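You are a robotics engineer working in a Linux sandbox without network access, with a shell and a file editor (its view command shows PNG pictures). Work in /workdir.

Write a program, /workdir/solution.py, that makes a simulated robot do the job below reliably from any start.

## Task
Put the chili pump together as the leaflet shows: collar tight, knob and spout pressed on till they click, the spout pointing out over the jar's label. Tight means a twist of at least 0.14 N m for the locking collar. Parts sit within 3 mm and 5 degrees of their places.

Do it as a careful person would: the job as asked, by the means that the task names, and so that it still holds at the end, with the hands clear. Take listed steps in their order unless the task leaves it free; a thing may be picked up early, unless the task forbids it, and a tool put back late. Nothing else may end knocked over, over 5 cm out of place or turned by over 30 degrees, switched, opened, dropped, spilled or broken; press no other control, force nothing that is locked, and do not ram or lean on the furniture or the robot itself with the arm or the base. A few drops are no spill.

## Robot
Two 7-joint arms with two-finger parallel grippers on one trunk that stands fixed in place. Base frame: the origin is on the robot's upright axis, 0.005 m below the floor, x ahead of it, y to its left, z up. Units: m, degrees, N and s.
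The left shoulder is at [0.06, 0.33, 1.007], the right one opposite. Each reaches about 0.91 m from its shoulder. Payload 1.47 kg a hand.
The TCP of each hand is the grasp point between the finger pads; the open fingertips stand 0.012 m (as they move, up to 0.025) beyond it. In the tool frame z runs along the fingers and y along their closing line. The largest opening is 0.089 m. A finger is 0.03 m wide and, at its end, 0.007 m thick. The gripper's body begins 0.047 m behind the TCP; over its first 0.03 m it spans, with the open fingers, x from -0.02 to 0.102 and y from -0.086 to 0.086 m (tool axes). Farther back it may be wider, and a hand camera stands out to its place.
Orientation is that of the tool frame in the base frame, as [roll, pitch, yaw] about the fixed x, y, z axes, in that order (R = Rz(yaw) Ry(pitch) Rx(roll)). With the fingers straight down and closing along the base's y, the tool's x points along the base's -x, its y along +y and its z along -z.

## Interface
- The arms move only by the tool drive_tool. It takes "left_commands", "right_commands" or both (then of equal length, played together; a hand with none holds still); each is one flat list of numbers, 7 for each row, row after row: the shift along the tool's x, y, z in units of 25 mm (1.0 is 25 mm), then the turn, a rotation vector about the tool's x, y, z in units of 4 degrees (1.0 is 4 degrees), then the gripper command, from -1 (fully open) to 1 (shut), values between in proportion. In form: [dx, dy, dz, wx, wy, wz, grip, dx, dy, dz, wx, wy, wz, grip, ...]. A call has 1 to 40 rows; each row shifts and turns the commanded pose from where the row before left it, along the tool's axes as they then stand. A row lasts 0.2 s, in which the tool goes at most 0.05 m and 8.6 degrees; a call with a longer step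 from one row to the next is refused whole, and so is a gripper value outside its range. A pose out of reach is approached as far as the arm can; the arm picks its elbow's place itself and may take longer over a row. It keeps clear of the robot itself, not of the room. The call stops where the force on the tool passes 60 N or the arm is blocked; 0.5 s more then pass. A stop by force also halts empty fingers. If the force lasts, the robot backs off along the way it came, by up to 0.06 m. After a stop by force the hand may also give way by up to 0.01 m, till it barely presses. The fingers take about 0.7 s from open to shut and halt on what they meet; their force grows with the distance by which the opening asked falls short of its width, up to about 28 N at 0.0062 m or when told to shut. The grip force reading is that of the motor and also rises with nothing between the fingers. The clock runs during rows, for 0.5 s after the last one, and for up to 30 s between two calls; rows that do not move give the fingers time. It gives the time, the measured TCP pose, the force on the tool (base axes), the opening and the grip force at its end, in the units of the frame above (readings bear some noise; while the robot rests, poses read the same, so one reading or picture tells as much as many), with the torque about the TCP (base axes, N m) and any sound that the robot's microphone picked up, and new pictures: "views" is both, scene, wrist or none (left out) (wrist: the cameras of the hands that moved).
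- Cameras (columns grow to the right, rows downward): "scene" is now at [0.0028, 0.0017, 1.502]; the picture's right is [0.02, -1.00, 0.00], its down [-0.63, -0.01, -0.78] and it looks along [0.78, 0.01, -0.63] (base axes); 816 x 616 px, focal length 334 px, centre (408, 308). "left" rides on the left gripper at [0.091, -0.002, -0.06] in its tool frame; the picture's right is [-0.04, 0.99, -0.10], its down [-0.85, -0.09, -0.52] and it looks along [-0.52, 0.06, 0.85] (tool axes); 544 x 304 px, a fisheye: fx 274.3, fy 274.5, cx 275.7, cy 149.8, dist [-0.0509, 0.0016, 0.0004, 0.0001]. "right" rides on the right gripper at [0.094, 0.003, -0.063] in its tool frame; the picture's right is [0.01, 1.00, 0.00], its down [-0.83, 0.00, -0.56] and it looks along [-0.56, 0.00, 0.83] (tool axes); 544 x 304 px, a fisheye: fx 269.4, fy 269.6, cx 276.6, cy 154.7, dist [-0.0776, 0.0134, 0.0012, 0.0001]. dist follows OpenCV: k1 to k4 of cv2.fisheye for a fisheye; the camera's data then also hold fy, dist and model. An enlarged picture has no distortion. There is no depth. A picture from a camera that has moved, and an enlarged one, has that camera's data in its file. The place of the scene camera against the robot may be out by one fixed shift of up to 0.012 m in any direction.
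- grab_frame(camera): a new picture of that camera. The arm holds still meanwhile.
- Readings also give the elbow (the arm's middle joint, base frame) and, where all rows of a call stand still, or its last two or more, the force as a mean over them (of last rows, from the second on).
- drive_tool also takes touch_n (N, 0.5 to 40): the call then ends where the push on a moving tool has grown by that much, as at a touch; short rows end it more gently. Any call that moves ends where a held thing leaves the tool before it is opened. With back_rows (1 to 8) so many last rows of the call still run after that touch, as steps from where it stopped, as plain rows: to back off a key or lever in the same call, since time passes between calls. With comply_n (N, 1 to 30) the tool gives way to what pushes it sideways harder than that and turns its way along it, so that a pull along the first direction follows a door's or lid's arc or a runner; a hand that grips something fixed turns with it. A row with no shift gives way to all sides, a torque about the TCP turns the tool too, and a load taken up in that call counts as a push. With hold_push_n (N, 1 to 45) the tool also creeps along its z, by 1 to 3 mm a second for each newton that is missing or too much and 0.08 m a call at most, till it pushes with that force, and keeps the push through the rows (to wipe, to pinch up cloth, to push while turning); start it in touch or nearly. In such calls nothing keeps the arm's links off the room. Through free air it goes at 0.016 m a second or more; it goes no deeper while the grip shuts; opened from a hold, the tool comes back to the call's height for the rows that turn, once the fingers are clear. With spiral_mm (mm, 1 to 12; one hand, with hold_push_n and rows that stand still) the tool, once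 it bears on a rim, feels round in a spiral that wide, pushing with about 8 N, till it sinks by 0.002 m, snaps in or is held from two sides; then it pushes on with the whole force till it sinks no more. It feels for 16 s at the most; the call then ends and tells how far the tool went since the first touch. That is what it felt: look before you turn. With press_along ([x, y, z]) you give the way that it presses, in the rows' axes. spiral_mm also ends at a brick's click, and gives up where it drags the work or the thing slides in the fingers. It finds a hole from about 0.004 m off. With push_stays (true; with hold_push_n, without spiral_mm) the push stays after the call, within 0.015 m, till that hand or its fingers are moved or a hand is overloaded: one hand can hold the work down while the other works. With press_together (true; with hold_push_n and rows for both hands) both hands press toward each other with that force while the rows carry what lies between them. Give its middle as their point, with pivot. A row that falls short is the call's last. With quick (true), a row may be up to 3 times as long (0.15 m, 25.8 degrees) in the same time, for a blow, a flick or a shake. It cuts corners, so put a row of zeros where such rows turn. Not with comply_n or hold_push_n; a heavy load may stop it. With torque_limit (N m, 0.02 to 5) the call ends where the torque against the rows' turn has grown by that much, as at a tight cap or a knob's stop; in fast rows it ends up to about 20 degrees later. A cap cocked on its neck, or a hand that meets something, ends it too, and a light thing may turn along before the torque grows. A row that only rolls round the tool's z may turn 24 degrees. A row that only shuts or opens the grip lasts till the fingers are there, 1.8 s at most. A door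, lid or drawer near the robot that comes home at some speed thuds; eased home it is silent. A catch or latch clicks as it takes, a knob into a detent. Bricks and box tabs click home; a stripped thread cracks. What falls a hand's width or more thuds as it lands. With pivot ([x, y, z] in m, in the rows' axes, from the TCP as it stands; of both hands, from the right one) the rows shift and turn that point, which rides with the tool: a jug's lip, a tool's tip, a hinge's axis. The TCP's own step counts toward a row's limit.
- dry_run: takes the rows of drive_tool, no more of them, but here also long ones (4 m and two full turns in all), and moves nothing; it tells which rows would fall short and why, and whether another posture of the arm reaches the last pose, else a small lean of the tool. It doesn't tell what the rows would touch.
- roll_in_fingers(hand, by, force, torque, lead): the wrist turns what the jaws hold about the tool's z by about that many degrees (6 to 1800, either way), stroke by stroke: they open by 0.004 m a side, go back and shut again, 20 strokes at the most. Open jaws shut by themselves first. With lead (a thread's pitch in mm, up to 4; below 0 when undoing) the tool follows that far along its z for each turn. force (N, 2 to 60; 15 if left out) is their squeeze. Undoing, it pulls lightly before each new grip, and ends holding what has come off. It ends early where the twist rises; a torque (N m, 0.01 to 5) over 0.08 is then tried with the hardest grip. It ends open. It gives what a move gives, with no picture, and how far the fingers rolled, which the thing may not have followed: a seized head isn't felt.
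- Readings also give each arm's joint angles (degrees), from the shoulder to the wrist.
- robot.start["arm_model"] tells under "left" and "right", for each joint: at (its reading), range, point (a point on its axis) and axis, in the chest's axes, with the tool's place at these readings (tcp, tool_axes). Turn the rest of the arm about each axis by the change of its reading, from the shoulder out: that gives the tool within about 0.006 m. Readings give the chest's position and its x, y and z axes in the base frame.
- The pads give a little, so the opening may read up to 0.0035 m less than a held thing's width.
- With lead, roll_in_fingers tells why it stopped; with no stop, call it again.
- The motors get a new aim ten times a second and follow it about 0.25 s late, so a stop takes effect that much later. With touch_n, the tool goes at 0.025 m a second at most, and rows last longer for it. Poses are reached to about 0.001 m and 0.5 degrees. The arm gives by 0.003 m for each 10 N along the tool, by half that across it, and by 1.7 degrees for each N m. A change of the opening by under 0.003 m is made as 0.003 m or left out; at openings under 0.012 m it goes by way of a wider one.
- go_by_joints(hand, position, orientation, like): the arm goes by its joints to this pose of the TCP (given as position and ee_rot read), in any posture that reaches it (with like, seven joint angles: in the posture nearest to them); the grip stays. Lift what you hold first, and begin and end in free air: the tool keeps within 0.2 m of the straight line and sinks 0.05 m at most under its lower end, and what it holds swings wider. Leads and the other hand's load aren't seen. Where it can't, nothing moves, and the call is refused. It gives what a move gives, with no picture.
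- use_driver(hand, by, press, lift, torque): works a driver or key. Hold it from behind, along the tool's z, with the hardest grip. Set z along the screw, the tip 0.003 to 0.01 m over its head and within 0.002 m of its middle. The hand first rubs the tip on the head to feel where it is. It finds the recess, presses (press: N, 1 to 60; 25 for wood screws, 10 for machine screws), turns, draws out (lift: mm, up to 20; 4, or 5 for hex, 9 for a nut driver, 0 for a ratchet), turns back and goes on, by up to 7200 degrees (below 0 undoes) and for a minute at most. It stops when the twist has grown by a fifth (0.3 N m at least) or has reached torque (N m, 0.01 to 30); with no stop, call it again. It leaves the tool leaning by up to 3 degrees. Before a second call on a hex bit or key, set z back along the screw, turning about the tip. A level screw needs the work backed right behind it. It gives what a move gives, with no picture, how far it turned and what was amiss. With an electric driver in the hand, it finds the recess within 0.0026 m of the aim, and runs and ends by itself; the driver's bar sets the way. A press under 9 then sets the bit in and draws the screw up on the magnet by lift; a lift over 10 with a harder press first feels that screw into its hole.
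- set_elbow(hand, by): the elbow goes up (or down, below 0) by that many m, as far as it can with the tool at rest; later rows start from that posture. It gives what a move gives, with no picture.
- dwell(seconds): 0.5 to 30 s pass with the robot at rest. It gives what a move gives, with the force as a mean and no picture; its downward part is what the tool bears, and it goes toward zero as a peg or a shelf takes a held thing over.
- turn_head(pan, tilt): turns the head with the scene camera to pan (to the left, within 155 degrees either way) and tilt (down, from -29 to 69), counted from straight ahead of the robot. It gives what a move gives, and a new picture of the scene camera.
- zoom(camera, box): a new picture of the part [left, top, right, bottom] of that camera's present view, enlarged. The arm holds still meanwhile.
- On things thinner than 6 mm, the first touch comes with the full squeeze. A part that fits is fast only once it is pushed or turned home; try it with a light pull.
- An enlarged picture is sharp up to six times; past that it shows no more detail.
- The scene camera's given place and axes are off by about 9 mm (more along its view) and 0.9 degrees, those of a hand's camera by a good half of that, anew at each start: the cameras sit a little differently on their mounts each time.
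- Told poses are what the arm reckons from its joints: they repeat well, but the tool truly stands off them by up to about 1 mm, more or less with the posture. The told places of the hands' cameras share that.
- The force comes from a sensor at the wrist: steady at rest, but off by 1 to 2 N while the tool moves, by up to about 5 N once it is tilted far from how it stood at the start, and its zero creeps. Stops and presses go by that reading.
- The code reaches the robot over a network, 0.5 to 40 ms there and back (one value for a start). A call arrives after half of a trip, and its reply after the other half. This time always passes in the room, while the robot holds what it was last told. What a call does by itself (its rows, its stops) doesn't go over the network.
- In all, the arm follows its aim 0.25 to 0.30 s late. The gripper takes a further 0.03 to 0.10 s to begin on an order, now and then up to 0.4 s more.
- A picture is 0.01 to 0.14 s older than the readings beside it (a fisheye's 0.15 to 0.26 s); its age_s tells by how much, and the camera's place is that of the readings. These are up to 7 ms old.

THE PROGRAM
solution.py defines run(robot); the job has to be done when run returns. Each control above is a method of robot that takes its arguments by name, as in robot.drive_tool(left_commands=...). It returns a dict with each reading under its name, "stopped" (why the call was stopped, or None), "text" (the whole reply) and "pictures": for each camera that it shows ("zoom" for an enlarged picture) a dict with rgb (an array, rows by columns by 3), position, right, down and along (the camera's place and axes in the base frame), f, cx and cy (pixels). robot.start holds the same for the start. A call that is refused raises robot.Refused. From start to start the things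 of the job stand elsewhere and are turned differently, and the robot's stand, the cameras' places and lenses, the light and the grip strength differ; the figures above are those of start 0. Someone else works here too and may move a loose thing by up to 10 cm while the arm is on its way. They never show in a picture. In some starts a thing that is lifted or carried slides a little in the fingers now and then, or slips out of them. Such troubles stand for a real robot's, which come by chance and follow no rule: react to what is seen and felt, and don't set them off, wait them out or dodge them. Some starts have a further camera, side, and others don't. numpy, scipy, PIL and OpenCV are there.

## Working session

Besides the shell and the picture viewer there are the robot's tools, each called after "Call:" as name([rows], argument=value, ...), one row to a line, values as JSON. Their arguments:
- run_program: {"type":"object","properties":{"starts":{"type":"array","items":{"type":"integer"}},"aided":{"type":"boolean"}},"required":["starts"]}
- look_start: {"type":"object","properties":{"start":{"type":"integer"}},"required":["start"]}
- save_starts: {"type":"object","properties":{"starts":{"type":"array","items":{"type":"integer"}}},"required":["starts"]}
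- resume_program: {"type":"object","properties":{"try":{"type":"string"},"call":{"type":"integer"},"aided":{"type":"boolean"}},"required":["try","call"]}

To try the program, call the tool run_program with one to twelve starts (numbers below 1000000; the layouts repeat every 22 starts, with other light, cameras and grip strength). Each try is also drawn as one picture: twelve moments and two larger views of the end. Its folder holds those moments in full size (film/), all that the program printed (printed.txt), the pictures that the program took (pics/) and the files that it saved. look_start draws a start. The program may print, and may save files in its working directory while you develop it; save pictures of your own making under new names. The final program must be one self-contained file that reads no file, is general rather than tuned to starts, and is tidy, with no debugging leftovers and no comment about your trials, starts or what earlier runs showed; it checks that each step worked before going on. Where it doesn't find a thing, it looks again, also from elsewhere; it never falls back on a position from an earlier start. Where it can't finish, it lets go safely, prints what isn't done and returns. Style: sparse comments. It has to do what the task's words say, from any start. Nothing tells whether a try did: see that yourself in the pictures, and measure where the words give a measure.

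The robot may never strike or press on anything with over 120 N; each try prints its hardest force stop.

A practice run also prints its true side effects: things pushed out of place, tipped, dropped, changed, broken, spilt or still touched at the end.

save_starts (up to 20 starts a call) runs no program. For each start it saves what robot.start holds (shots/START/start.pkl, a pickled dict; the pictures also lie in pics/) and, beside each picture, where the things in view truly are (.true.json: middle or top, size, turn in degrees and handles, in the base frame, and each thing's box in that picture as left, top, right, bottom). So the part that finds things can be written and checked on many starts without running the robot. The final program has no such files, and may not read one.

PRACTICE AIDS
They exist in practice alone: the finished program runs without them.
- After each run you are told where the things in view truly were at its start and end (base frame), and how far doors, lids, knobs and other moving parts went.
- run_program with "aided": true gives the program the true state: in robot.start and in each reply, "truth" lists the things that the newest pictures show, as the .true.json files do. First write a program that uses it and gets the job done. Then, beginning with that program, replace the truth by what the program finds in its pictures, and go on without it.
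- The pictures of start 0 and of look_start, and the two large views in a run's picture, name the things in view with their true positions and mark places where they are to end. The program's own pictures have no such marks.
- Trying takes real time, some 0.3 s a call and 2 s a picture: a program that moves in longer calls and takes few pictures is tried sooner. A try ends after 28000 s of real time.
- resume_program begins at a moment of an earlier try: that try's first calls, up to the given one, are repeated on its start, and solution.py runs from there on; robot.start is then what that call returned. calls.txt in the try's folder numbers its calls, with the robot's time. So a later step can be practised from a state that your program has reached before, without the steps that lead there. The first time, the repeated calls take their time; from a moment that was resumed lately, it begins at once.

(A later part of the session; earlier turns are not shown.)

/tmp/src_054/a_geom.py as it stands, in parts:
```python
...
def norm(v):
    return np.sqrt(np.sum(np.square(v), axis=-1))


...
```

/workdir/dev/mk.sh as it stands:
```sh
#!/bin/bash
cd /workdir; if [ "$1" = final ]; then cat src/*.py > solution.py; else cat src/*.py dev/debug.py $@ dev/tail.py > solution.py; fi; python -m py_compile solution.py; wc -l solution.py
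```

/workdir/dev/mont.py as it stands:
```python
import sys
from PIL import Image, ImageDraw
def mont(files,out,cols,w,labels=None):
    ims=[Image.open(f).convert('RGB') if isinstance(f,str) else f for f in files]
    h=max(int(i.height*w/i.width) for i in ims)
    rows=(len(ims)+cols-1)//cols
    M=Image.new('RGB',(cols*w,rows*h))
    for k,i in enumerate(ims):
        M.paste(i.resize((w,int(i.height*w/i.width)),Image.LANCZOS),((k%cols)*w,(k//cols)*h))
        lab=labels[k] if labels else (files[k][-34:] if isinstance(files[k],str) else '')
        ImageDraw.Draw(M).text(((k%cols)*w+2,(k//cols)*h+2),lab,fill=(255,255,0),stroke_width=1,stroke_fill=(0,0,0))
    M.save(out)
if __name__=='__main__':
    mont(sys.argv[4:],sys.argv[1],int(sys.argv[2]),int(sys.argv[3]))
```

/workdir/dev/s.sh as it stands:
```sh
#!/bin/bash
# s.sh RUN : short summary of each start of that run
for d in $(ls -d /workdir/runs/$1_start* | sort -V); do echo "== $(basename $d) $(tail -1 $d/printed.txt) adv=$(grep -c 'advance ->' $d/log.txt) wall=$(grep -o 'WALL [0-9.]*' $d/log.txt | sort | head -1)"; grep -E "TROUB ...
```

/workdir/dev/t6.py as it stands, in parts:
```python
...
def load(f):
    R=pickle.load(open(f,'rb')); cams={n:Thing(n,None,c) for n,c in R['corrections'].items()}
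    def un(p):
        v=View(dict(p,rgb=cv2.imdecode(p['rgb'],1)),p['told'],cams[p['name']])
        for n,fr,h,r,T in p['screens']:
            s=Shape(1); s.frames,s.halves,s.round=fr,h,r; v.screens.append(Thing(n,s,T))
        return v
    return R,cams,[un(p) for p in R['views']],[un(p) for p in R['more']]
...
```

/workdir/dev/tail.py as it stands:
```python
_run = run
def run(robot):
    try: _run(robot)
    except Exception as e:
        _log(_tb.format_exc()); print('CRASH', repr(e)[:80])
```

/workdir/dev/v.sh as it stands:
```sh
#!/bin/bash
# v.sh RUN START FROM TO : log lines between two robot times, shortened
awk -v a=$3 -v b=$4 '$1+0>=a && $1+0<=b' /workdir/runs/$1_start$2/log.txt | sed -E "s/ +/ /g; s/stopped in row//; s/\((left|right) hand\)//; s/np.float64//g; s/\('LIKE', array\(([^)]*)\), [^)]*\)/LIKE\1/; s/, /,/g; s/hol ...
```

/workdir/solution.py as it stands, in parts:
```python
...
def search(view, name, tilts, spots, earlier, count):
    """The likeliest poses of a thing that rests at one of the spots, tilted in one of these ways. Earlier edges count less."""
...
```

```bash
cd /workdir; cp solution.py /tmp/final_055.py; ls runs/055_start173 runs/055_start173/film; grep -v -E "zoom|grab" runs/055_start173/calls.txt | cut -c1-170 | sed -n 38,62p; echo; dev/v.sh 046 151 150 260 190 | grep -v best_guess | head -40
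```

```text
runs/055_start173:
calls.txt
film
film.png
pics
printed.txt
solution.py

runs/055_start173/film:
00_0s.png
01_48s.png
02_60s.png
03_93s.png
04_134s.png
05_227s.png
06_432s.png
07_635s.png
08_921s.png
09_1101s.png
10_1306s.png
11_1547s.png
108 133.0 s drive_tool
110 134.1 s go_by_joints
111 139.6 s drive_tool
113 148.3 s drive_tool
114 153.7 s drive_tool
115 154.6 s drive_tool
141 176.5 s drive_tool
142 177.6 s go_by_joints
143 178.7 s go_by_joints
144 186.8 s drive_tool
148 188.4 s drive_tool
149 191.5 s drive_tool
150 192.7 s drive_tool
151 194.4 s drive_tool
155 214.8 s drive_tool
156 217.1 s drive_tool
157 218.1 s drive_tool
161 221.6 s drive_tool
162 222.7 s drive_tool
163 223.8 s drive_tool
164 225.8 s drive_tool
171 227.2 s drive_tool
172 228.4 s go_by_joints
173 236.9 s drive_tool
174 238.9 s drive_tool

 167.3 . l 2 [0.3399,0.3299,1.1469] [179.9,25.0,134.7] F [-0.1,0.3,-0.2] M [-0.04,-0.04,0.0] w 0.044
 167.3 travel left [ 0.613 -0.093 0.9614] lean 170.0@-3 x@-2.5
 168.4 . l 0 LIKE[-16.,-49.,-2.,132.,21.,85.,118.] [0.34,0.3293,1.1467] [179.9,25.0,134.7] F [0.2,0.0,-0.3] M [0.0,0.01,0.0] w 0.044
 177.0 . l 40 [0.6133,-0.0924,0.9659] [179.9,-10.0,-2.4] F [0.1,0.3,0.0] M [-0.04,0.01,-0.02] w 0.044
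 178.1 . l 3 [0.6133,-0.0922,0.9612] [179.8,-9.9,-2.4] F [0.0,0.0,-0.1] M [0.02,0.0,0.01] w 0.044
 178.1 check -> body 0.83 [ 0.6256 -0.0686 0.7546] lean 0.0@26 x@177.5 d014 0.2s
 180.1 . l 4 [0.6174,-0.094,0.9362] [-179.6,-9.9,-2.5] F [0.3,0.3,-0.3] M [-0.02,0.03,-0.01] w 0.044
 183.2 . l 13 {touch_n: 5} [0.6236,-0.0935,0.9024] [179.9,-10.0,-2.5] F [-0.1,0.0,-0.3] M [0.01,-0.02,0.0] w 0.044
 184.6 . l 2 [0.6235,-0.0935,0.9024] [179.8,-9.9,-2.4] F [-0.1,0.5,-0.2] M [-0.14,0.03,-0.04] w 0.0319
 186.3 . l 6 [0.6239,-0.0938,0.9447] [179.9,-10.8,-2.4] F [-2.6,3.4,7.3] M [0.07,0.1,-0.02] w 0.0009
 186.3 TROUBLE in look_at_load the body is not in the fingers
 186.3 let_go 
 186.3 advance body
 186.3 check -> jar 0.77 [0.7185 0.1487 0.7448] lean 0.0@155 x@26.3 d015 0.1s
 186.3 check -> body 0.15 [ 0.6261 -0.0728 0.7961] lean 2.1@-25 x@177.9 d016 0.2s
 186.3 travel left [0.3401 0.33 1.1471] lean 155.0@-45 x@134.8
 187.9 . l 40 [0.6244,-0.0932,0.9439] [-179.9,-10.7,-2.4] F [-0.2,0.1,0.2] M [0.02,-0.03,0.0] w 0.0  1 : the held thing left the tool
 187.9 TROUBLE in travel  1 : the held thing left the tool; the commanded pose is now the measured one
 187.9 let_go 
 187.9 advance body
 187.9 check -> jar 0.81 [0.7184 0.1466 0.7449] lean 0.0@73 x@26.2 d017 0.1s
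 187.9 check -> body 0.14 [ 0.6298 -0.0737 0.7961] lean 0.0@88 x@177.7 d018 0.2s
 187.9 travel left [0.3401 0.33 1.1471] lean 155.0@-45 x@134.8
 197.2 . l 40 [0.3427,0.3264,1.1444] [179.2,24.8,133.1] F [0.3,0.1,-0.5] M [-0.02,0.0,-0.02] w 0.0
 198.3 . l 3 [0.3395,0.3294,1.1456] [-179.8,24.9,134.8] F [0.1,-0.2,-0.5] M [0.02,-0.01,0.01] w 0.0
 199.8 . l 2 [0.3396,0.3293,1.1455] [-179.8,24.9,134.8] F [0.2,0.0,-0.4] M [-0.01,0.0,0.01] w 0.0887
 199.8 check -> body 0.10 [ 0.6252 -0.073 0.7966] lean 0.0@23 x@-179.1 d019 0.2s
 199.8 check -> body 0.09 [ 0.6251 -0.0729 0.7964] lean 0.0@17 x@-179.3 d020 0.2s
 199.8 check -> body 0.79 [ 0.6262 -0.0737 0.755 ] lean 0.0@13 x@177.9 d021 0.2s
 199.8 seek -> 0.75 old 0.381 5.2s
 199.8 pick w021
 199.8 pick -> (left,(2.28),[ 0.6237 -0.0986 0.9023] lean 160.0@-2 x@177.9,[0.6513 0.3721 0.8953] lean 160.0@-120 x@60.0) 17.2s
 224.7 . l 2 [0.3396,0.3293,1.1455] [-179.8,24.9,134.8] F [0.1,0.1,-0.5] M [-0.02,0.0,-0.02] w 0.0443
 224.7 travel left [ 0.6032 -0.0978 0.9587] lean 160.0@-2 x@177.9
 233.5 . l 40 [0.4783,0.1069,1.0941] [-177.9,-20.9,-31.1] F [0.1,-0.1,-0.5] M [0.0,0.0,0.0] w 0.0443
 242.0 . l 40 [0.6049,-0.0966,0.9596] [-179.9,20.2,178.1] F [-0.1,-0.1,-0.2] M [0.03,-0.02,0.02] w 0.0443
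 243.2 . l 3 [0.6048,-0.0971,0.9605] [-179.9,20.2,178.0] F [0.2,0.0,-0.2] M [0.02,0.02,0.02] w 0.0443
 244.1 . l 2 [0.6024,-0.0972,0.9584] [-179.9,20.2,178.1] F [0.3,-0.1,-0.5] M [0.02,0.0,0.02] w 0.0443
 244.1 check -> body 0.78 [ 0.6267 -0.0733 0.7538] lean 0.0@60 x@177.8 d022 0.2s
 245.8 . l 4 [0.6126,-0.098,0.9333] [179.8,19.8,177.5] F [0.2,0.1,-0.2] M [0.0,0.01,-0.01] w 0.0443
```

```bash
cd /workdir && grep -v -E "zoom|grab" runs/055_start175/calls.txt | grep -n -E "torque_limit|hold_push_n.{0,4}16" | cut -c1-200 | head -60; head -3 runs/055_start175/calls.txt | cut -c1-300
```

```text
1 8.7 s drive_tool
2 15.9 s drive_tool
3 16.8 s drive_tool
```

```bash
cd /workdir && dev/v.sh 046 151 245 290 200 | grep -v best_guess | head -24; sed -n 148,200p runs/055_start173/calls.txt | tr '\n' ';'; python dev/mont.py view/a.png 6 260 $(ls runs/055_start173/pics/1[5-7]*png | head -24); ls runs/055_start173/pics/1[5-7]*png | xargs -n1 basename | head -24 | tr '\n' ' '
```

```text
 245.8 . l 4 [0.6126,-0.098,0.9333] [179.8,19.8,177.5] F [0.2,0.1,-0.2] M [0.0,0.01,-0.01] w 0.0443
 249.0 . l 13 {touch_n: 5} [0.6241,-0.0983,0.9017] [179.9,19.9,178.0] F [0.3,-0.1,-0.1] M [0.03,0.03,0.01] w 0.0443
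 250.1 . l 2 [0.624,-0.0983,0.9018] [179.9,19.9,178.0] F [0.7,-0.7,-0.3] M [0.12,-0.03,-0.02] w 0.0319
 251.9 . l 6 [0.6235,-0.0978,0.9361] [-179.9,20.1,178.1] F [-0.1,0.2,-5.7] M [-0.09,-0.02,-0.01] w 0.0319
 251.9 look_at_load -> 0.69 [ 0.6278 -0.073 0.7893] lean 0.6@166 x@177.8 d023 0.3s
 251.9 place w023
 251.9 place -> ([0.6513 0.3725 0.8935] lean 160.5@-120 x@60.3,np.False_) 11.8s
 251.9 set_down 
 251.9 travel left [0.6513 0.3725 0.9285] lean 160.5@-120 x@60.3
 273.2 . l 40 [0.588,0.2395,0.9669] [-179.8,19.3,-12.6] F [-0.4,-0.4,-5.1] M [0.16,-0.07,-0.04] w 0.0319
 279.0 . l 26 [0.6526,0.3727,0.9282] [180.0,19.5,60.2] F [-0.2,0.3,-5.4] M [0.0,0.07,0.01] w 0.0319
 279.0 look_at_load -> 0.63 [0.6738 0.3591 0.7811] lean 0.1@-18 x@59.8 d024 0.3s
 282.9 . l 18 {touch_n: 4} [0.6518,0.3721,0.8917] [179.8,19.5,60.1] F [0.3,0.3,-3.1] M [0.02,-0.01,0.01] w 0.0319  15 : TOUCH
 284.0 . l 6 {touch_n: 4} [0.6519,0.3721,0.8917] [179.8,19.5,60.1] F [0.3,0.2,-2.3] M [0.03,0.11,0.01] w 0.0319  3 : TOUCH
 285.2 . l 2 [0.6518,0.372,0.8917] [179.8,19.5,60.1] F [0.0,0.2,-0.3] M [-0.02,0.0,0.0] w 0.0437
 287.1 . l 7 [0.6612,0.3895,0.9484] [179.8,19.6,60.2] F [0.0,0.4,-0.4] M [-0.05,0.0,0.0] w 0.0437
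 287.1 advance -> (body,False,array([ 0.2165,-0.0162,0.053 ,33.553 ])) 37.0s
 287.1 advance body
 287.1 check -> jar 0.81 [0.7179 0.1466 0.7452] lean 0.0@117 x@26.0 d025 0.2s
 287.1 check -> body 0.80 [0.6729 0.3583 0.7447] lean 0.0@-141 x@59.8 d026 0.2s
 287.1 pick w026
 287.1 pick -> (left,(0.16),[0.6509 0.3702 0.8922] lean 170.0@60 x@59.8,[0.7062 0.1687 0.9087] lean 170.0@26 x@26.0) 0.2s
 289.0 . l 2 [0.6612,0.3894,0.9482] [179.8,19.5,60.1] F [-0.1,0.4,-0.4] M [-0.06,-0.02,0.0] w 0.0437
 289.0 travel left [0.6457 0.3612 0.9513] lean 170.0@60 x@59.8
148 188.4 s drive_tool;149 191.5 s drive_tool;150 192.7 s drive_tool;151 194.4 s drive_tool;152 194.4 s zoom;153 194.5 s zoom;154 194.5 s zoom;155 214.8 s drive_tool;156 217.1 s drive_tool;157 218.1 s drive_tool;158 218.1 s zoom;159 218.1 s zoom;160 218.1 s zoom;161 221.6 s drive_tool;162 222.7 s drive_tool;163 223.8 s drive_tool;164 225.8 s drive_tool;165 225.8 s zoom;166 225.8 s zoom;167 225.8 s zoom;168 225.9 s zoom;169 226.0 s zoom;170 226.0 s zoom;171 227.2 s drive_tool;172 228.4 s go_by_joints;173 236.9 s drive_tool;174 238.9 s drive_tool;175 238.9 s zoom;176 238.9 s zoom;177 238.9 s zoom;178 240.2 s drive_tool;179 243.4 s drive_tool;180 244.5 s drive_tool;181 246.3 s drive_tool;182 246.3 s zoom;183 246.3 s zoom;184 246.3 s zoom;185 250.5 s drive_tool;186 250.5 s zoom;187 250.6 s zoom;188 250.6 s zoom;189 250.7 s zoom;190 250.7 s zoom;191 250.7 s zoom;192 259.6 s drive_tool;193 261.7 s drive_tool;194 263.3 s drive_tool;195 263.3 s zoom;196 263.3 s zoom;197 263.3 s zoom;198 263.5 s zoom;199 263.5 s zoom;200 263.5 s zoom;150_zoom.png 151_zoom.png 152_zoom.png 153_zoom.png 154_zoom.png 155_zoom.png 156_zoom.png 157_zoom.png 158_zoom.png 159_zoom.png 166_zoom.png 167_zoom.png 168_zoom.png 173_zoom.png 174_zoom.png 175_zoom.png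 
```

View /workdir/view/a.png

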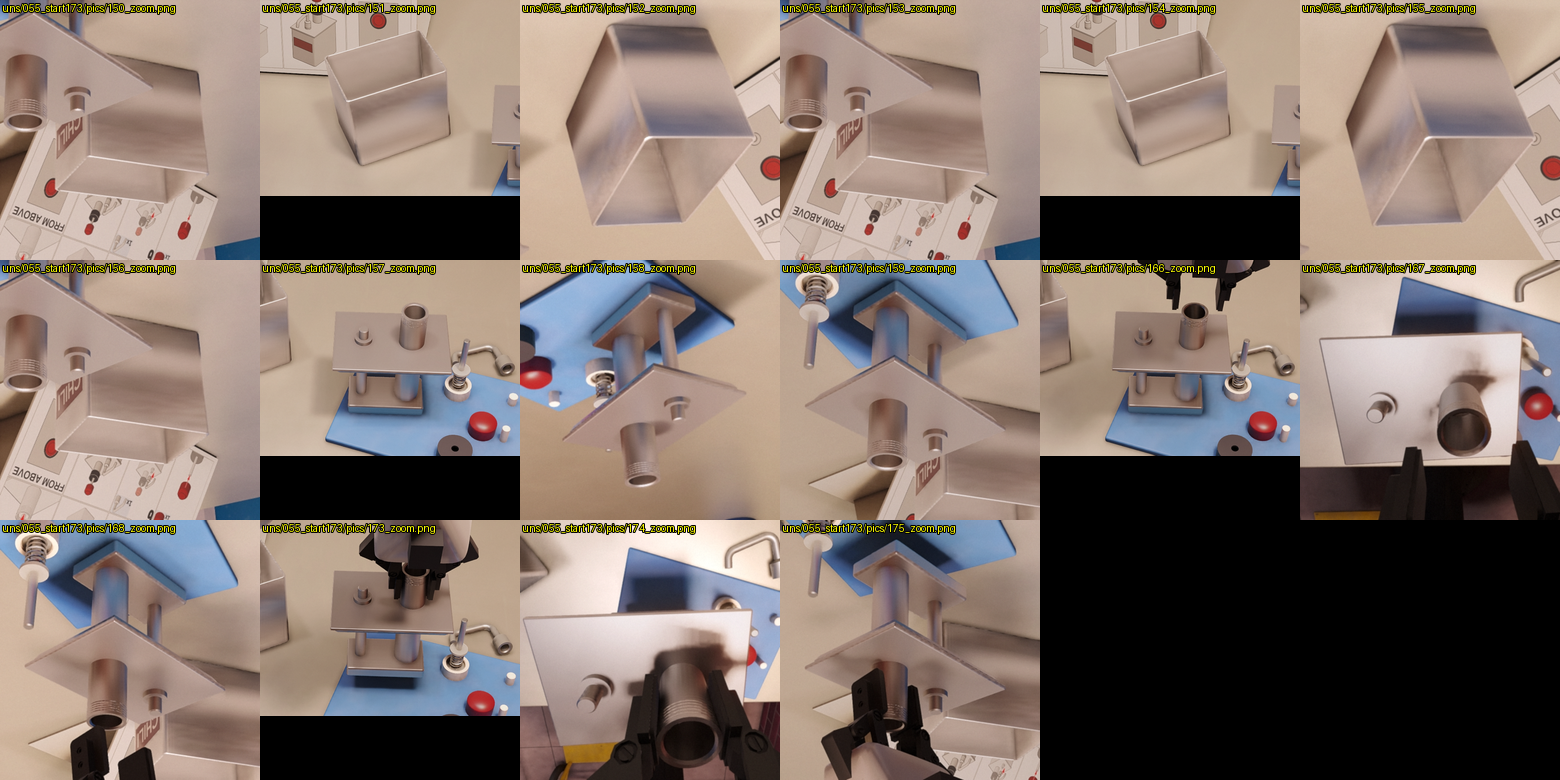

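```bash
cd /workdir && dev/v.sh 046 151 289 330 200 | grep -v best_guess | sed -n 3,22p; python dev/mont.py view/a.png 6 230 $(ls runs/055_start173/pics/*png | awk -F/ '$4+0>175' | head -24); python - <<'E'
import json,glob
for f in sorted(glob.glob('/workdir/runs/055_start173/pics/*.json')):
    n=int(f.split('/')[-1][:3])
    if 172<n<215: print(n,json.load(open(f))['position'],end='; ')
E
```

```text
 290.1 . l 0 LIKE[ -4.,41.,-14.,62.,23.,92.,43.] [0.6609,0.39,0.9485] [179.9,19.5,60.3] F [-0.1,-0.1,-0.4] M [0.0,-0.01,-0.02] w 0.0437
 292.4 . l 9 [0.6458,0.3617,0.9509] [-179.9,-10.0,59.7] F [0.0,0.1,-0.2] M [0.01,-0.01,-0.02] w 0.0437
 292.4 check -> body 0.78 [0.6729 0.3588 0.7452] lean 0.0@122 x@60.0 d027 0.2s
 294.1 . l 4 [0.6481,0.3649,0.9276] [-179.9,-10.0,59.7] F [-0.1,0.1,-0.1] M [0.0,-0.02,-0.02] w 0.0437
 297.3 . l 13 {touch_n: 5} [0.6512,0.3702,0.892] [-179.9,-10.0,60.2] F [0.1,0.0,-0.3] M [0.02,0.01,0.0] w 0.0437
 298.6 . l 2 [0.6511,0.3702,0.8923] [-179.9,-10.0,60.2] F [0.4,-0.3,-0.2] M [-0.01,-0.15,-0.01] w 0.0319
 300.4 . l 6 [0.6498,0.3707,0.9265] [179.8,-9.9,60.2] F [-0.1,0.2,-5.3] M [0.05,0.06,-0.01] w 0.0319
 300.4 look_at_load -> 0.54 [0.673 0.3592 0.7788] lean 0.4@-169 x@59.8 d028 0.2s
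 300.4 place w028
 300.4 place -> ([0.706 0.1686 0.909 ] lean 170.4@27 x@26.4,np.True_) 0.0s
 300.4 travel left [0.706 0.1686 1.034 ] lean 170.4@27 x@26.4
 304.4 . l 26 [0.6725,0.2926,1.0578] [180.0,-9.8,47.2] F [0.0,0.1,-0.1] M [-0.01,-0.02,-0.01] w 0.0 heard: thud  14 : the held thing left the tool
 304.4 TROUBLE in travel the body is not in the fingers
 304.4 let_go 
 304.4 advance body
 304.4 check -> jar 0.81 [0.7179 0.1471 0.7451] lean 0.0@130 x@26.2 d029 0.1s
 304.4 check -> body 0.09 [0.6888 0.2803 0.9104] lean 2.5@-102 x@50.3 d030 0.2s
 304.4 travel left [0.3401 0.33 1.1471] lean 155.0@-45 x@134.8
 306.1 . l 0 LIKE[ 7.,23.,-1.,74.,-8.,78.,55.] [0.6727,0.2924,1.0577] [180.0,-9.8,47.2] F [0.0,0.1,-0.3] M [0.0,-0.02,-0.02] w 0.0 heard: thud
 312.2 . l 28 [0.3399,0.3304,1.147] [180.0,24.8,134.7] F [0.4,0.2,-0.4] M [-0.04,0.03,-0.03] w 0.0
173 [-0.0058, -0.0002, 1.4873]; 174 [0.7066, -0.0946, 1.0178]; 175 [0.2641, -0.4143, 1.1561]; 180 [-0.0058, -0.0001, 1.4873]; 181 [0.6808, 0.4387, 1.0105]; 182 [0.2641, -0.4142, 1.1561]; 187 [-0.006, -0.0002, 1.4873]; 188 [0.6806, 0.4285, 1.0365]; 189 [0.264, -0.4142, 1.1561]; 190 [-0.006, -0.0002, 1.4873]; 191 [0.6806, 0.4286, 1.0364]; 192 [0.264, -0.4142, 1.1561]; 198 [-0.006, -0.0002, 1.4873]; 199 [0.6868, 0.2854, 1.0295]; 200 [0.264, -0.4142, 1.1561]; 206 [-0.0058, -0.0001, 1.4873]; 207 [0.6872, 0.2732, 1.0057]; 208 [0.2641, -0.4142, 1.1561]; 210 [-0.0058, -0.0001, 1.4873]; 211 [0.7358, 0.2357, 1.1353]; 212 [0.2641, -0.4142, 1.1561]; 213 [-0.006, -0.0002, 1.4873]; 214 [0.7357, 0.2357, 1.1357]; 
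```

View /workdir/view/a.png

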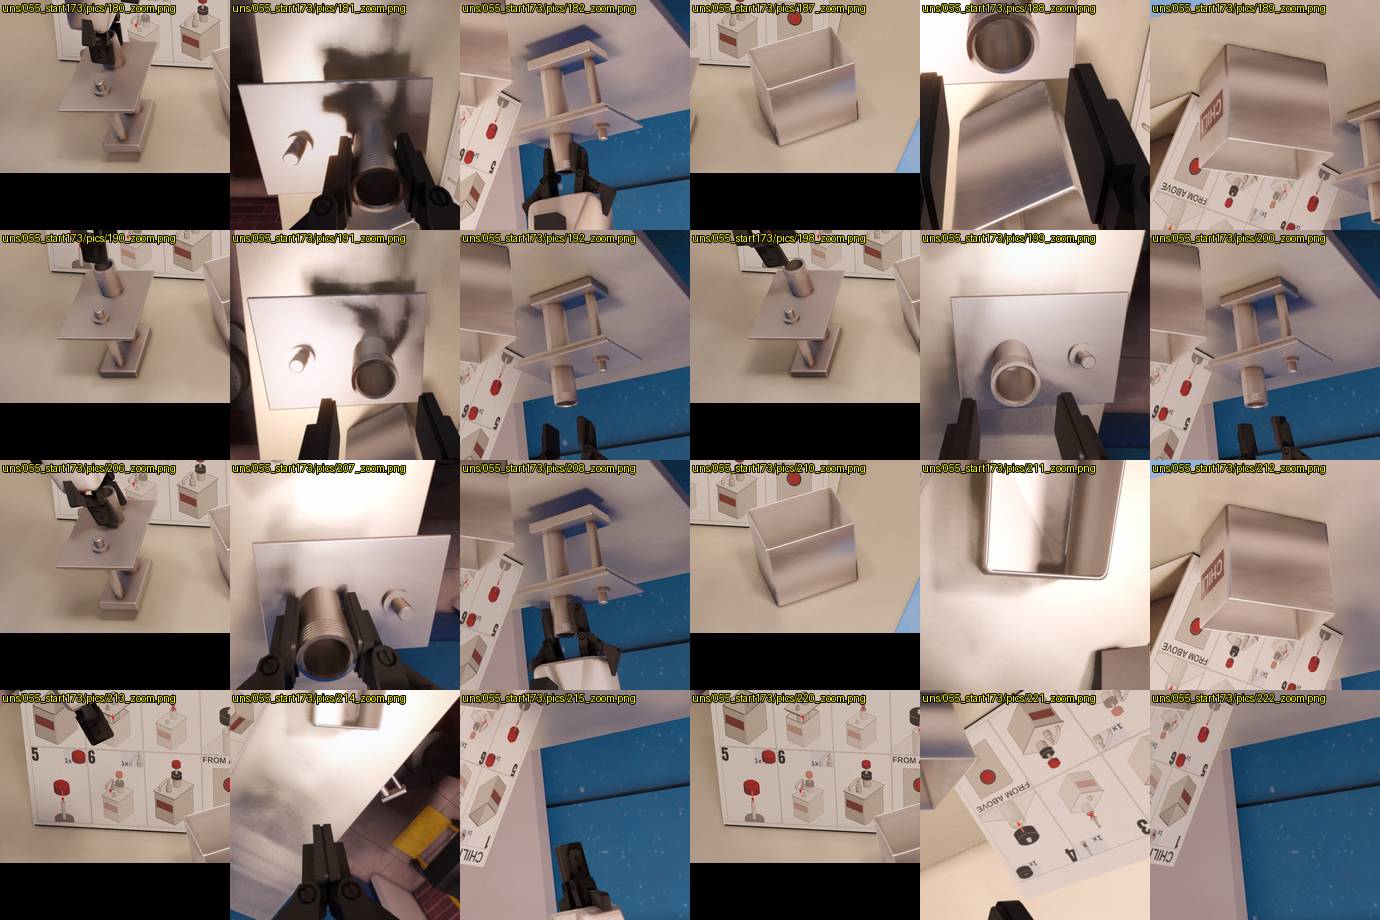

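```bash
cd /workdir && cat dev/drops.py; python - <<'E'
import glob,re,collections
rows=collections.defaultdict(list)
for d in sorted(glob.glob('runs/0[3-5]*')):
    try: L=open(d+'/log.txt').read().split('\n')
    except: continue
    if 'dev/drop' in open(d+'/solution.py').read() or 'DROP' in ''.join(L): continue
    s=int(d.split('start')[-1]); ev=[re.search(r'the (\w+) is not in',l).group(1)[0] for l in L if 'is not in the fingers' in l]
    rows[s%22].append(f"{s}:{''.join(ev) or '-'}")
for k in sorted(rows): print(k,' '.join(rows[k]))
E
for d in runs/*_start19 runs/*_start107 runs/*_start129 runs/*_start1097; do [ -f $d/log.txt ] && { echo $d; grep -E "place ->" $d/log.txt | head -2 | sed -E 's/ +/ /g' | cut -c1-120; }; done
```

```text
"""where natural drops happened and where the part was found next"""
import glob, re, sys, numpy as np
num=lambda s: np.array([float(x) for x in re.findall(r'-?\d+\.?\d*', s)])
for d in sorted(glob.glob('/workdir/runs/0[0-9][0-9]_start*')):
    try: L=open(d+'/log.txt').read().split('\n')
    except FileNotFoundError: continue
    if int(d.split('/')[-1][:3])<int(sys.argv[1]) or any('DROPPED' in l for l in L): continue
    level=None; last=''
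    for i,l in enumerate(L):
        m=re.search(r'match_cameras -> \(True, (?:np.float64\()?([\d.]+)',l)
        if m: level=float(m[1])
        m=re.search(r'TROUBLE in (\w+) the (\w+) is not in the fingers',l)
        if m:
            p=next(num(re.search(r'\[([^\]]*)\] \[[^\]]*\] F',x)[1]) for x in L[i::-1] if ' F [' in x)
            q=next((x for x in L[i:] if re.search(r'check -> %s 0\.[6-9]'%m[2],x) or 'gauge -> True' in x),'')
            mm=re.search(r'\[([^\]]*)\] lean',q); q=num(mm[1]) if mm else None
            print(d.split('/')[-1], l.split()[0], m[1], m[2], 'h %.2f'%(p[2]-level), p[:2], 'to', q, '' if q is None else 'dist %.2f'%np.linalg.norm((p-q)[:2]), open(d+'/printed.txt').read().strip().split('\n')[-1][:12])
0 0:- 132:- 1012:- 154:-
1 1:- 133:s 155:-
2 2:- 2:- 24:- 24:ssss 134:- 156:-
3 3:ss 135:- 157:s
4 4:b 136:- 1104:p 158:-
5 5:- 5:- 49:b 137:- 1039:- 159:pppps
6 6:- 6:- 6:sss 138:- 160:-
7 7:- 7:- 7:- 139:ksssss 161:s
8 8:- 8:- 30:- 30:- 52:- 140:- 162:-
9 9:- 31:- 141:sss 163:-
10 10:ks 142:- 142:-
11 11:- 143:-
12 12:- 12:k 100:- 100:- 100:- 144:- 1068:-
13 13:bks 35:s 101:sss 145:- 1047:-
14 14:- 102:- 146:s
15 15:- 103:- 147:bpk 1005:-
16 16:- 16:- 38:- 104:- 104:- 148:-
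17 17:- 105:- 149:- 1117:-
18 18:- 106:- 106:- 128:- 150:- 1008:p 150:-
19 19:b 107:- 129:ks 151:bb 1097:-
20 20:s 130:- 152:-
21 21:s 131:bk 1099:s 153:p
runs/020_start19
runs/037_start19
 109.9 place -> ('[0.6833 0.3555 0.8946] lean 170.1@90 x@90.4', np.False_) 11.9s
 133.7 place -> ('[0.6486 0.356 0.9137] lean 169.5@-83 x@-87.0', np.False_) 11.7s
runs/038_start107
 126.0 place -> ('[0.6991 0.3572 0.8959] lean 170.0@88 x@90.1', np.False_) 12.1s
 180.0 place -> ('[0.706 0.1689 0.9095] lean 169.8@27 x@26.5', np.True_) 0.0s
runs/045_start129
 191.7 place -> ('[0.6963 0.3567 0.8956] lean 169.9@87 x@90.1', np.False_) 8.5s
 212.8 place -> ('[0.6967 0.3572 0.9032] lean 169.3@93 x@89.3', np.False_) 8.5s
runs/053_start1097
 191.1 place -> ('[0.6822 0.3577 0.8961] lean 170.1@89 x@90.5', np.False_) 10.0s
 243.4 place -> ('[0.7064 0.1709 0.9083] lean 169.7@24 x@26.3', np.True_) 0.0s
```

```bash
cd /workdir && dev/mk.sh && cat > dev/nip.py <<'E'
"""moments during the collar's nip in logged runs"""
import glob,re,sys,numpy as np
num=lambda s: np.array([float(x) for x in re.findall(r'-?\d+\.?\d*', s)])
for d in sorted(glob.glob(f'/workdir/runs/{sys.argv[1]}')):
    try: L=open(d+'/log.txt').read().split('\n')
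    except FileNotFoundError: continue
    out=[];on=False;yaw=[];xy=[]
    for l in L:
        if ' tighten' in l: on=True
        if 'advance knob' in l: on=False
        if not on: continue
        m=re.search(r"check -> body [\d.]+ \[([^\]]*)\].* x@(-?[\d.]+)",l)
        if m: yaw.append(float(m[2])); xy.append(num(m[1])[:2]); out+=['|'] if out and out[-1]!='|' else []
        m=re.search(r"\. [lr] 3 \{'hold_push_n': (\d+)\}.* F \[([^\]]*)\] M \[([^\]]*)\]",l)
        if m: out.append(f"{num(m[3])[2]*100:.0f}")
    if yaw: print(d.split('/')[-1],f"turn {(yaw[-1]-yaw[0]+180)%360-180:.0f} slid {np.linalg.norm(xy[-1]-xy[0])*1000:.0f}",' '.join(out))
E
python dev/nip.py '05[34]*'; python dev/nip.py '04[56]*'
```

```text
2347 solution.py
053_start1005 turn 0 slid 1 18 22 23 25 |
053_start1008 turn -0 slid 2 11 14 12 9 5 3 -5 18 20 22 25 28 |
053_start1012 turn -1 slid 5 4 17 20 21 23 23 23 24 27 |
053_start1039 turn -6 slid 4 15 17 20 23 24 26 |
053_start1047 turn -1 slid 3 11 14 14 19 20 21 24 |
053_start1068 turn -0 slid 2 10 16 16 19 22 18 10 23 |
053_start1097 turn -0 slid 2 16 18 18 22 21 19 18 17 50 |
053_start1099 turn 1 slid 3 16 18 19 23 23 26 |
053_start1104 turn 0 slid 3 8 11 20 21 18 23 27 |
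053_start1117 turn -0 slid 1 13 15 17 19 20 22 25 |
053_start142 turn -0 slid 1 17 18 20 20 24 22 25 |
054_start152 turn -2 slid 9 10 17 19 18 19 23 20 21 21 43 |
054_start153 turn 1 slid 11 10 19 20 23 22 24 |
054_start154 turn -1 slid 6 5 14 19 20 22 22 23 22 24 |
054_start155 turn 0 slid 2 11 13 17 15 18 20 21 21 19 33 |
054_start156 turn -1 slid 6 12 20 18 22 23 24 |
054_start157 turn -1 slid 1 14 18 18 19 20 20 23 20 31 |
054_start158 turn 0 slid 3 17 19 22 25 27 |
054_start159 turn -4 slid 6 5 17 18 20 22 22 24 |
054_start160 turn -2 slid 7 5 6 7 1 -7 -9 7 15 19 19 21 23 24 24 | 21 32 |
054_start161 turn -1 slid 3 11 18 11 20 24 |
054_start162 turn -0 slid 3 10 15 19 20 21 22 23 25 |
054_start163 turn -2 slid 5 10 21 |
045_start128 turn 0 slid 6 -7 -10 -10 -15 14 25 |
045_start129 turn -3 slid 12 11 12 16 18 10 22 20 24 |
045_start130 turn -1 slid 4 14 20 21 23 18 24 |
045_start131 turn -1 slid 5 8 16 16 18 22 22 23 23 22 22 26 |
045_start132 turn -2 slid 3 4 16 18 16 22 22 24 25 |
045_start133 turn -1 slid 4 5 17 17 18 21 22 22 23 23 22 30 |
045_start134 turn -0 slid 1 4 11 20 24 26 |
045_start135 turn -0 slid 2 12 18 20 15 22 23 28 |
045_start136 turn 0 slid 10 9 18 12 22 24 24 |
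045_start137 turn -2 slid 4 13 8 19 20 22 24 |
045_start138 turn 0 slid 5 13 17 19 19 23 22 25 |
045_start139 turn -0 slid 2 15 17 20 22 23 25 |
046_start140 turn -0 slid 1 -12 -3 10 16 19 19 12 20 26 26 23 55 |
046_start141 turn -4 slid 14 20 26 27 31 31 34 |
046_start143 turn -0 slid 1 8 14 16 18 21 19 18 18 23 11 4 3 2 23 | 23 26 25 43 |
046_start144 turn -0 slid 1 16 18 20 23 23 24 24 26 |
046_start145 turn -0 slid 1 11 16 16 20 22 20 19 22 |
046_start146 turn 0 slid 10 16 24 34 |
046_start147 turn -1 slid 1 14 15 16 16 22 21 27 |
046_start148 turn -0 slid 2 14 15 17 17 19 20 23 |
046_start149 turn -0 slid 2 11 11 17 12 13 11 9 -4 0 -8 -6 19 29 |
```

Call:
run_program(starts=[175,168])

```text
start 175: the program ran to its end; ended at 727 s after 583 calls; force stops 0; side effects: none; picture: runs/056_start175/film.png
truly, at the start (base frame, m): pump jar middle [0.64, 0.215, 0.804], turned 158.0 degrees; pump body middle [0.632, 0.038, 0.832], turned -133.0 degrees; pump plunger middle [0.67, -0.069, 0.801], turned -78.0 degrees; locking collar middle [0.57, -0.038, 0.761], turned 44.0 degrees; plunger knob middle [0.692, -0.13, 0.763], turned 62.0 degrees; pump spout middle [0.615, -0.25, 0.75], turned 116.0 degrees
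truly, at the end (base frame, m): pump jar middle [0.64, 0.215, 0.804], turned 158.0 degrees; pump body middle [0.64, 0.215, 0.839], turned 158.0 degrees; pump plunger middle [0.631, 0.192, 0.92], turned -60.0 degrees; locking collar middle [0.631, 0.192, 0.916], turned 72.0 degrees; plunger knob middle [0.631, 0.192, 0.97], turned 39.0 degrees; pump spout middle [0.665, 0.275, 0.907], turned 157.0 degrees
The pump is put together.

start 168: the program ran to its end; ended at 1244 s after 799 calls; force stops 0; side effects: none; picture: runs/056_start168/film.png
truly, at the start (base frame, m): pump jar middle [0.753, 0.192, 0.807], turned 151.0 degrees; pump body middle [0.66, 0.024, 0.836], turned 83.0 degrees; pump plunger middle [0.678, -0.087, 0.805], turned 138.0 degrees; locking collar middle [0.602, -0.075, 0.764], turned -16.0 degrees; plunger knob middle [0.582, -0.13, 0.766], turned 107.0 degrees; pump spout middle [0.658, -0.165, 0.763], turned 124.0 degrees
truly, at the end (base frame, m): pump jar middle [0.785, 0.185, 0.807], turned 147.0 degrees; pump body middle [0.785, 0.185, 0.843], turned 147.0 degrees; pump plunger middle [0.771, 0.164, 0.924], turned 150.0 degrees; locking collar middle [0.771, 0.164, 0.919], turned 43.0 degrees; plunger knob middle [0.771, 0.164, 0.973], turned 105.0 degrees; pump spout middle [0.823, 0.237, 0.91], turned 140.0 degrees
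Not done: spout.
```

```bash
cd /workdir; python dev/nip.py '056*'; dev/s.sh 056 12; grep -E "check -> body 0\.[6-9]|advance (plunger|collar|knob|spout)$|tighten|press|straddle" runs/056_start168/log.txt | sed -E 's/ +/ /g; s/ lean.* x@/ /; s/ tint.*//; s/check -> body [0-9.]+//' | awk '{k=$0; sub(/^ *[0-9.]+/,"",k); if(k!=p) print; p=k}' | tr '\n' ';'
```

```text
056_start168 turn 0 slid 8 19 14 26 28 24 25 45 |
056_start175 turn -0 slid 0 15 15 18 17 22 24 |
== 056_start168 Not done: spout. adv=16 wall=
 565.7 TROUBLE in look_at_load the spout is not in the fingers
== 056_start175 The pump is put together. adv=14 wall=
 294.7 TROUBLE in advance the grip is not as wide as the part
 40.6  [0.662 0.0228 0.756 ] 82.7; 132.8  [0.6607 0.0231 0.7535] 83.0; 152.5  [0.6607 0.0234 0.7527] 83.0; 188.7  [0.7541 0.1911 0.7606] 151.7; 188.7 advance plunger; 188.7  [0.7541 0.1913 0.7606] 151.8; 233.6 advance plunger; 233.6  [0.754 0.1915 0.7604] 151.8; 233.6 advance collar; 233.6  [0.7538 0.1915 0.7607] 151.7; 273.4 advance collar; 273.4  [0.7526 0.1924 0.7593] 151.6; 273.4 tighten ; 285.5  [0.7532 0.1925 0.7595] 151.9; 303.2  [0.7532 0.1926 0.7599] 151.9; 316.9  [0.7541 0.1922 0.7602] 151.8; 330.6  [0.7547 0.1924 0.76 ] 152.0; 344.3  [0.7551 0.1923 0.7599] 152.0; 358.2  [0.7556 0.1921 0.7601] 152.1; 371.3  [0.7565 0.1915 0.7601] 152.2; 385.0  [0.7569 0.1915 0.7602] 152.4; 398.7  [0.7575 0.1913 0.7602] 152.5; 412.8  [0.7578 0.1911 0.76 ] 152.8; 426.6  [0.7574 0.1909 0.7601] 152.7; 434.8  [0.7587 0.1903 0.76 ] 153.8; 453.4 advance collar; 453.4  [0.7611 0.1894 0.7597] 152.0; 453.4 advance knob; 453.4  [0.7607 0.1895 0.7596] 151.9; 490.1 advance knob; 490.1  [0.7602 0.1892 0.759 ] 151.8; 490.1 press ; 527.6 advance knob; 527.6  [0.7657 0.1866 0.759 ] 153.4; 527.6 advance spout; 527.6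  [0.7656 0.1865 0.7591] 153.4; 565.7 advance spout; 565.7  [0.7662 0.1861 0.7592] 153.5; 628.9 advance spout; 628.9  [0.7661 0.1861 0.7595] 153.4; 689.7  [0.7673 0.1869 0.7587] 153.5; 718.2 advance spout; 718.2  [0.7657 0.1857 0.7603] 153.3; 718.2 straddle ; 718.2 press ; 772.6 advance spout; 785.9  [0.7781 0.1863 0.7602] 148.5;1146.1 straddle ;1197.1 advance spout;1197.1  [0.7803 0.1846 0.7596] 148.4;1197.1 straddle ;1197.1 press ;1231.5 advance spout;1231.5  [0.7862 0.1836 0.7597] 146.7;1243.7  [0.7864 0.1842 0.7586] 146.8;
```

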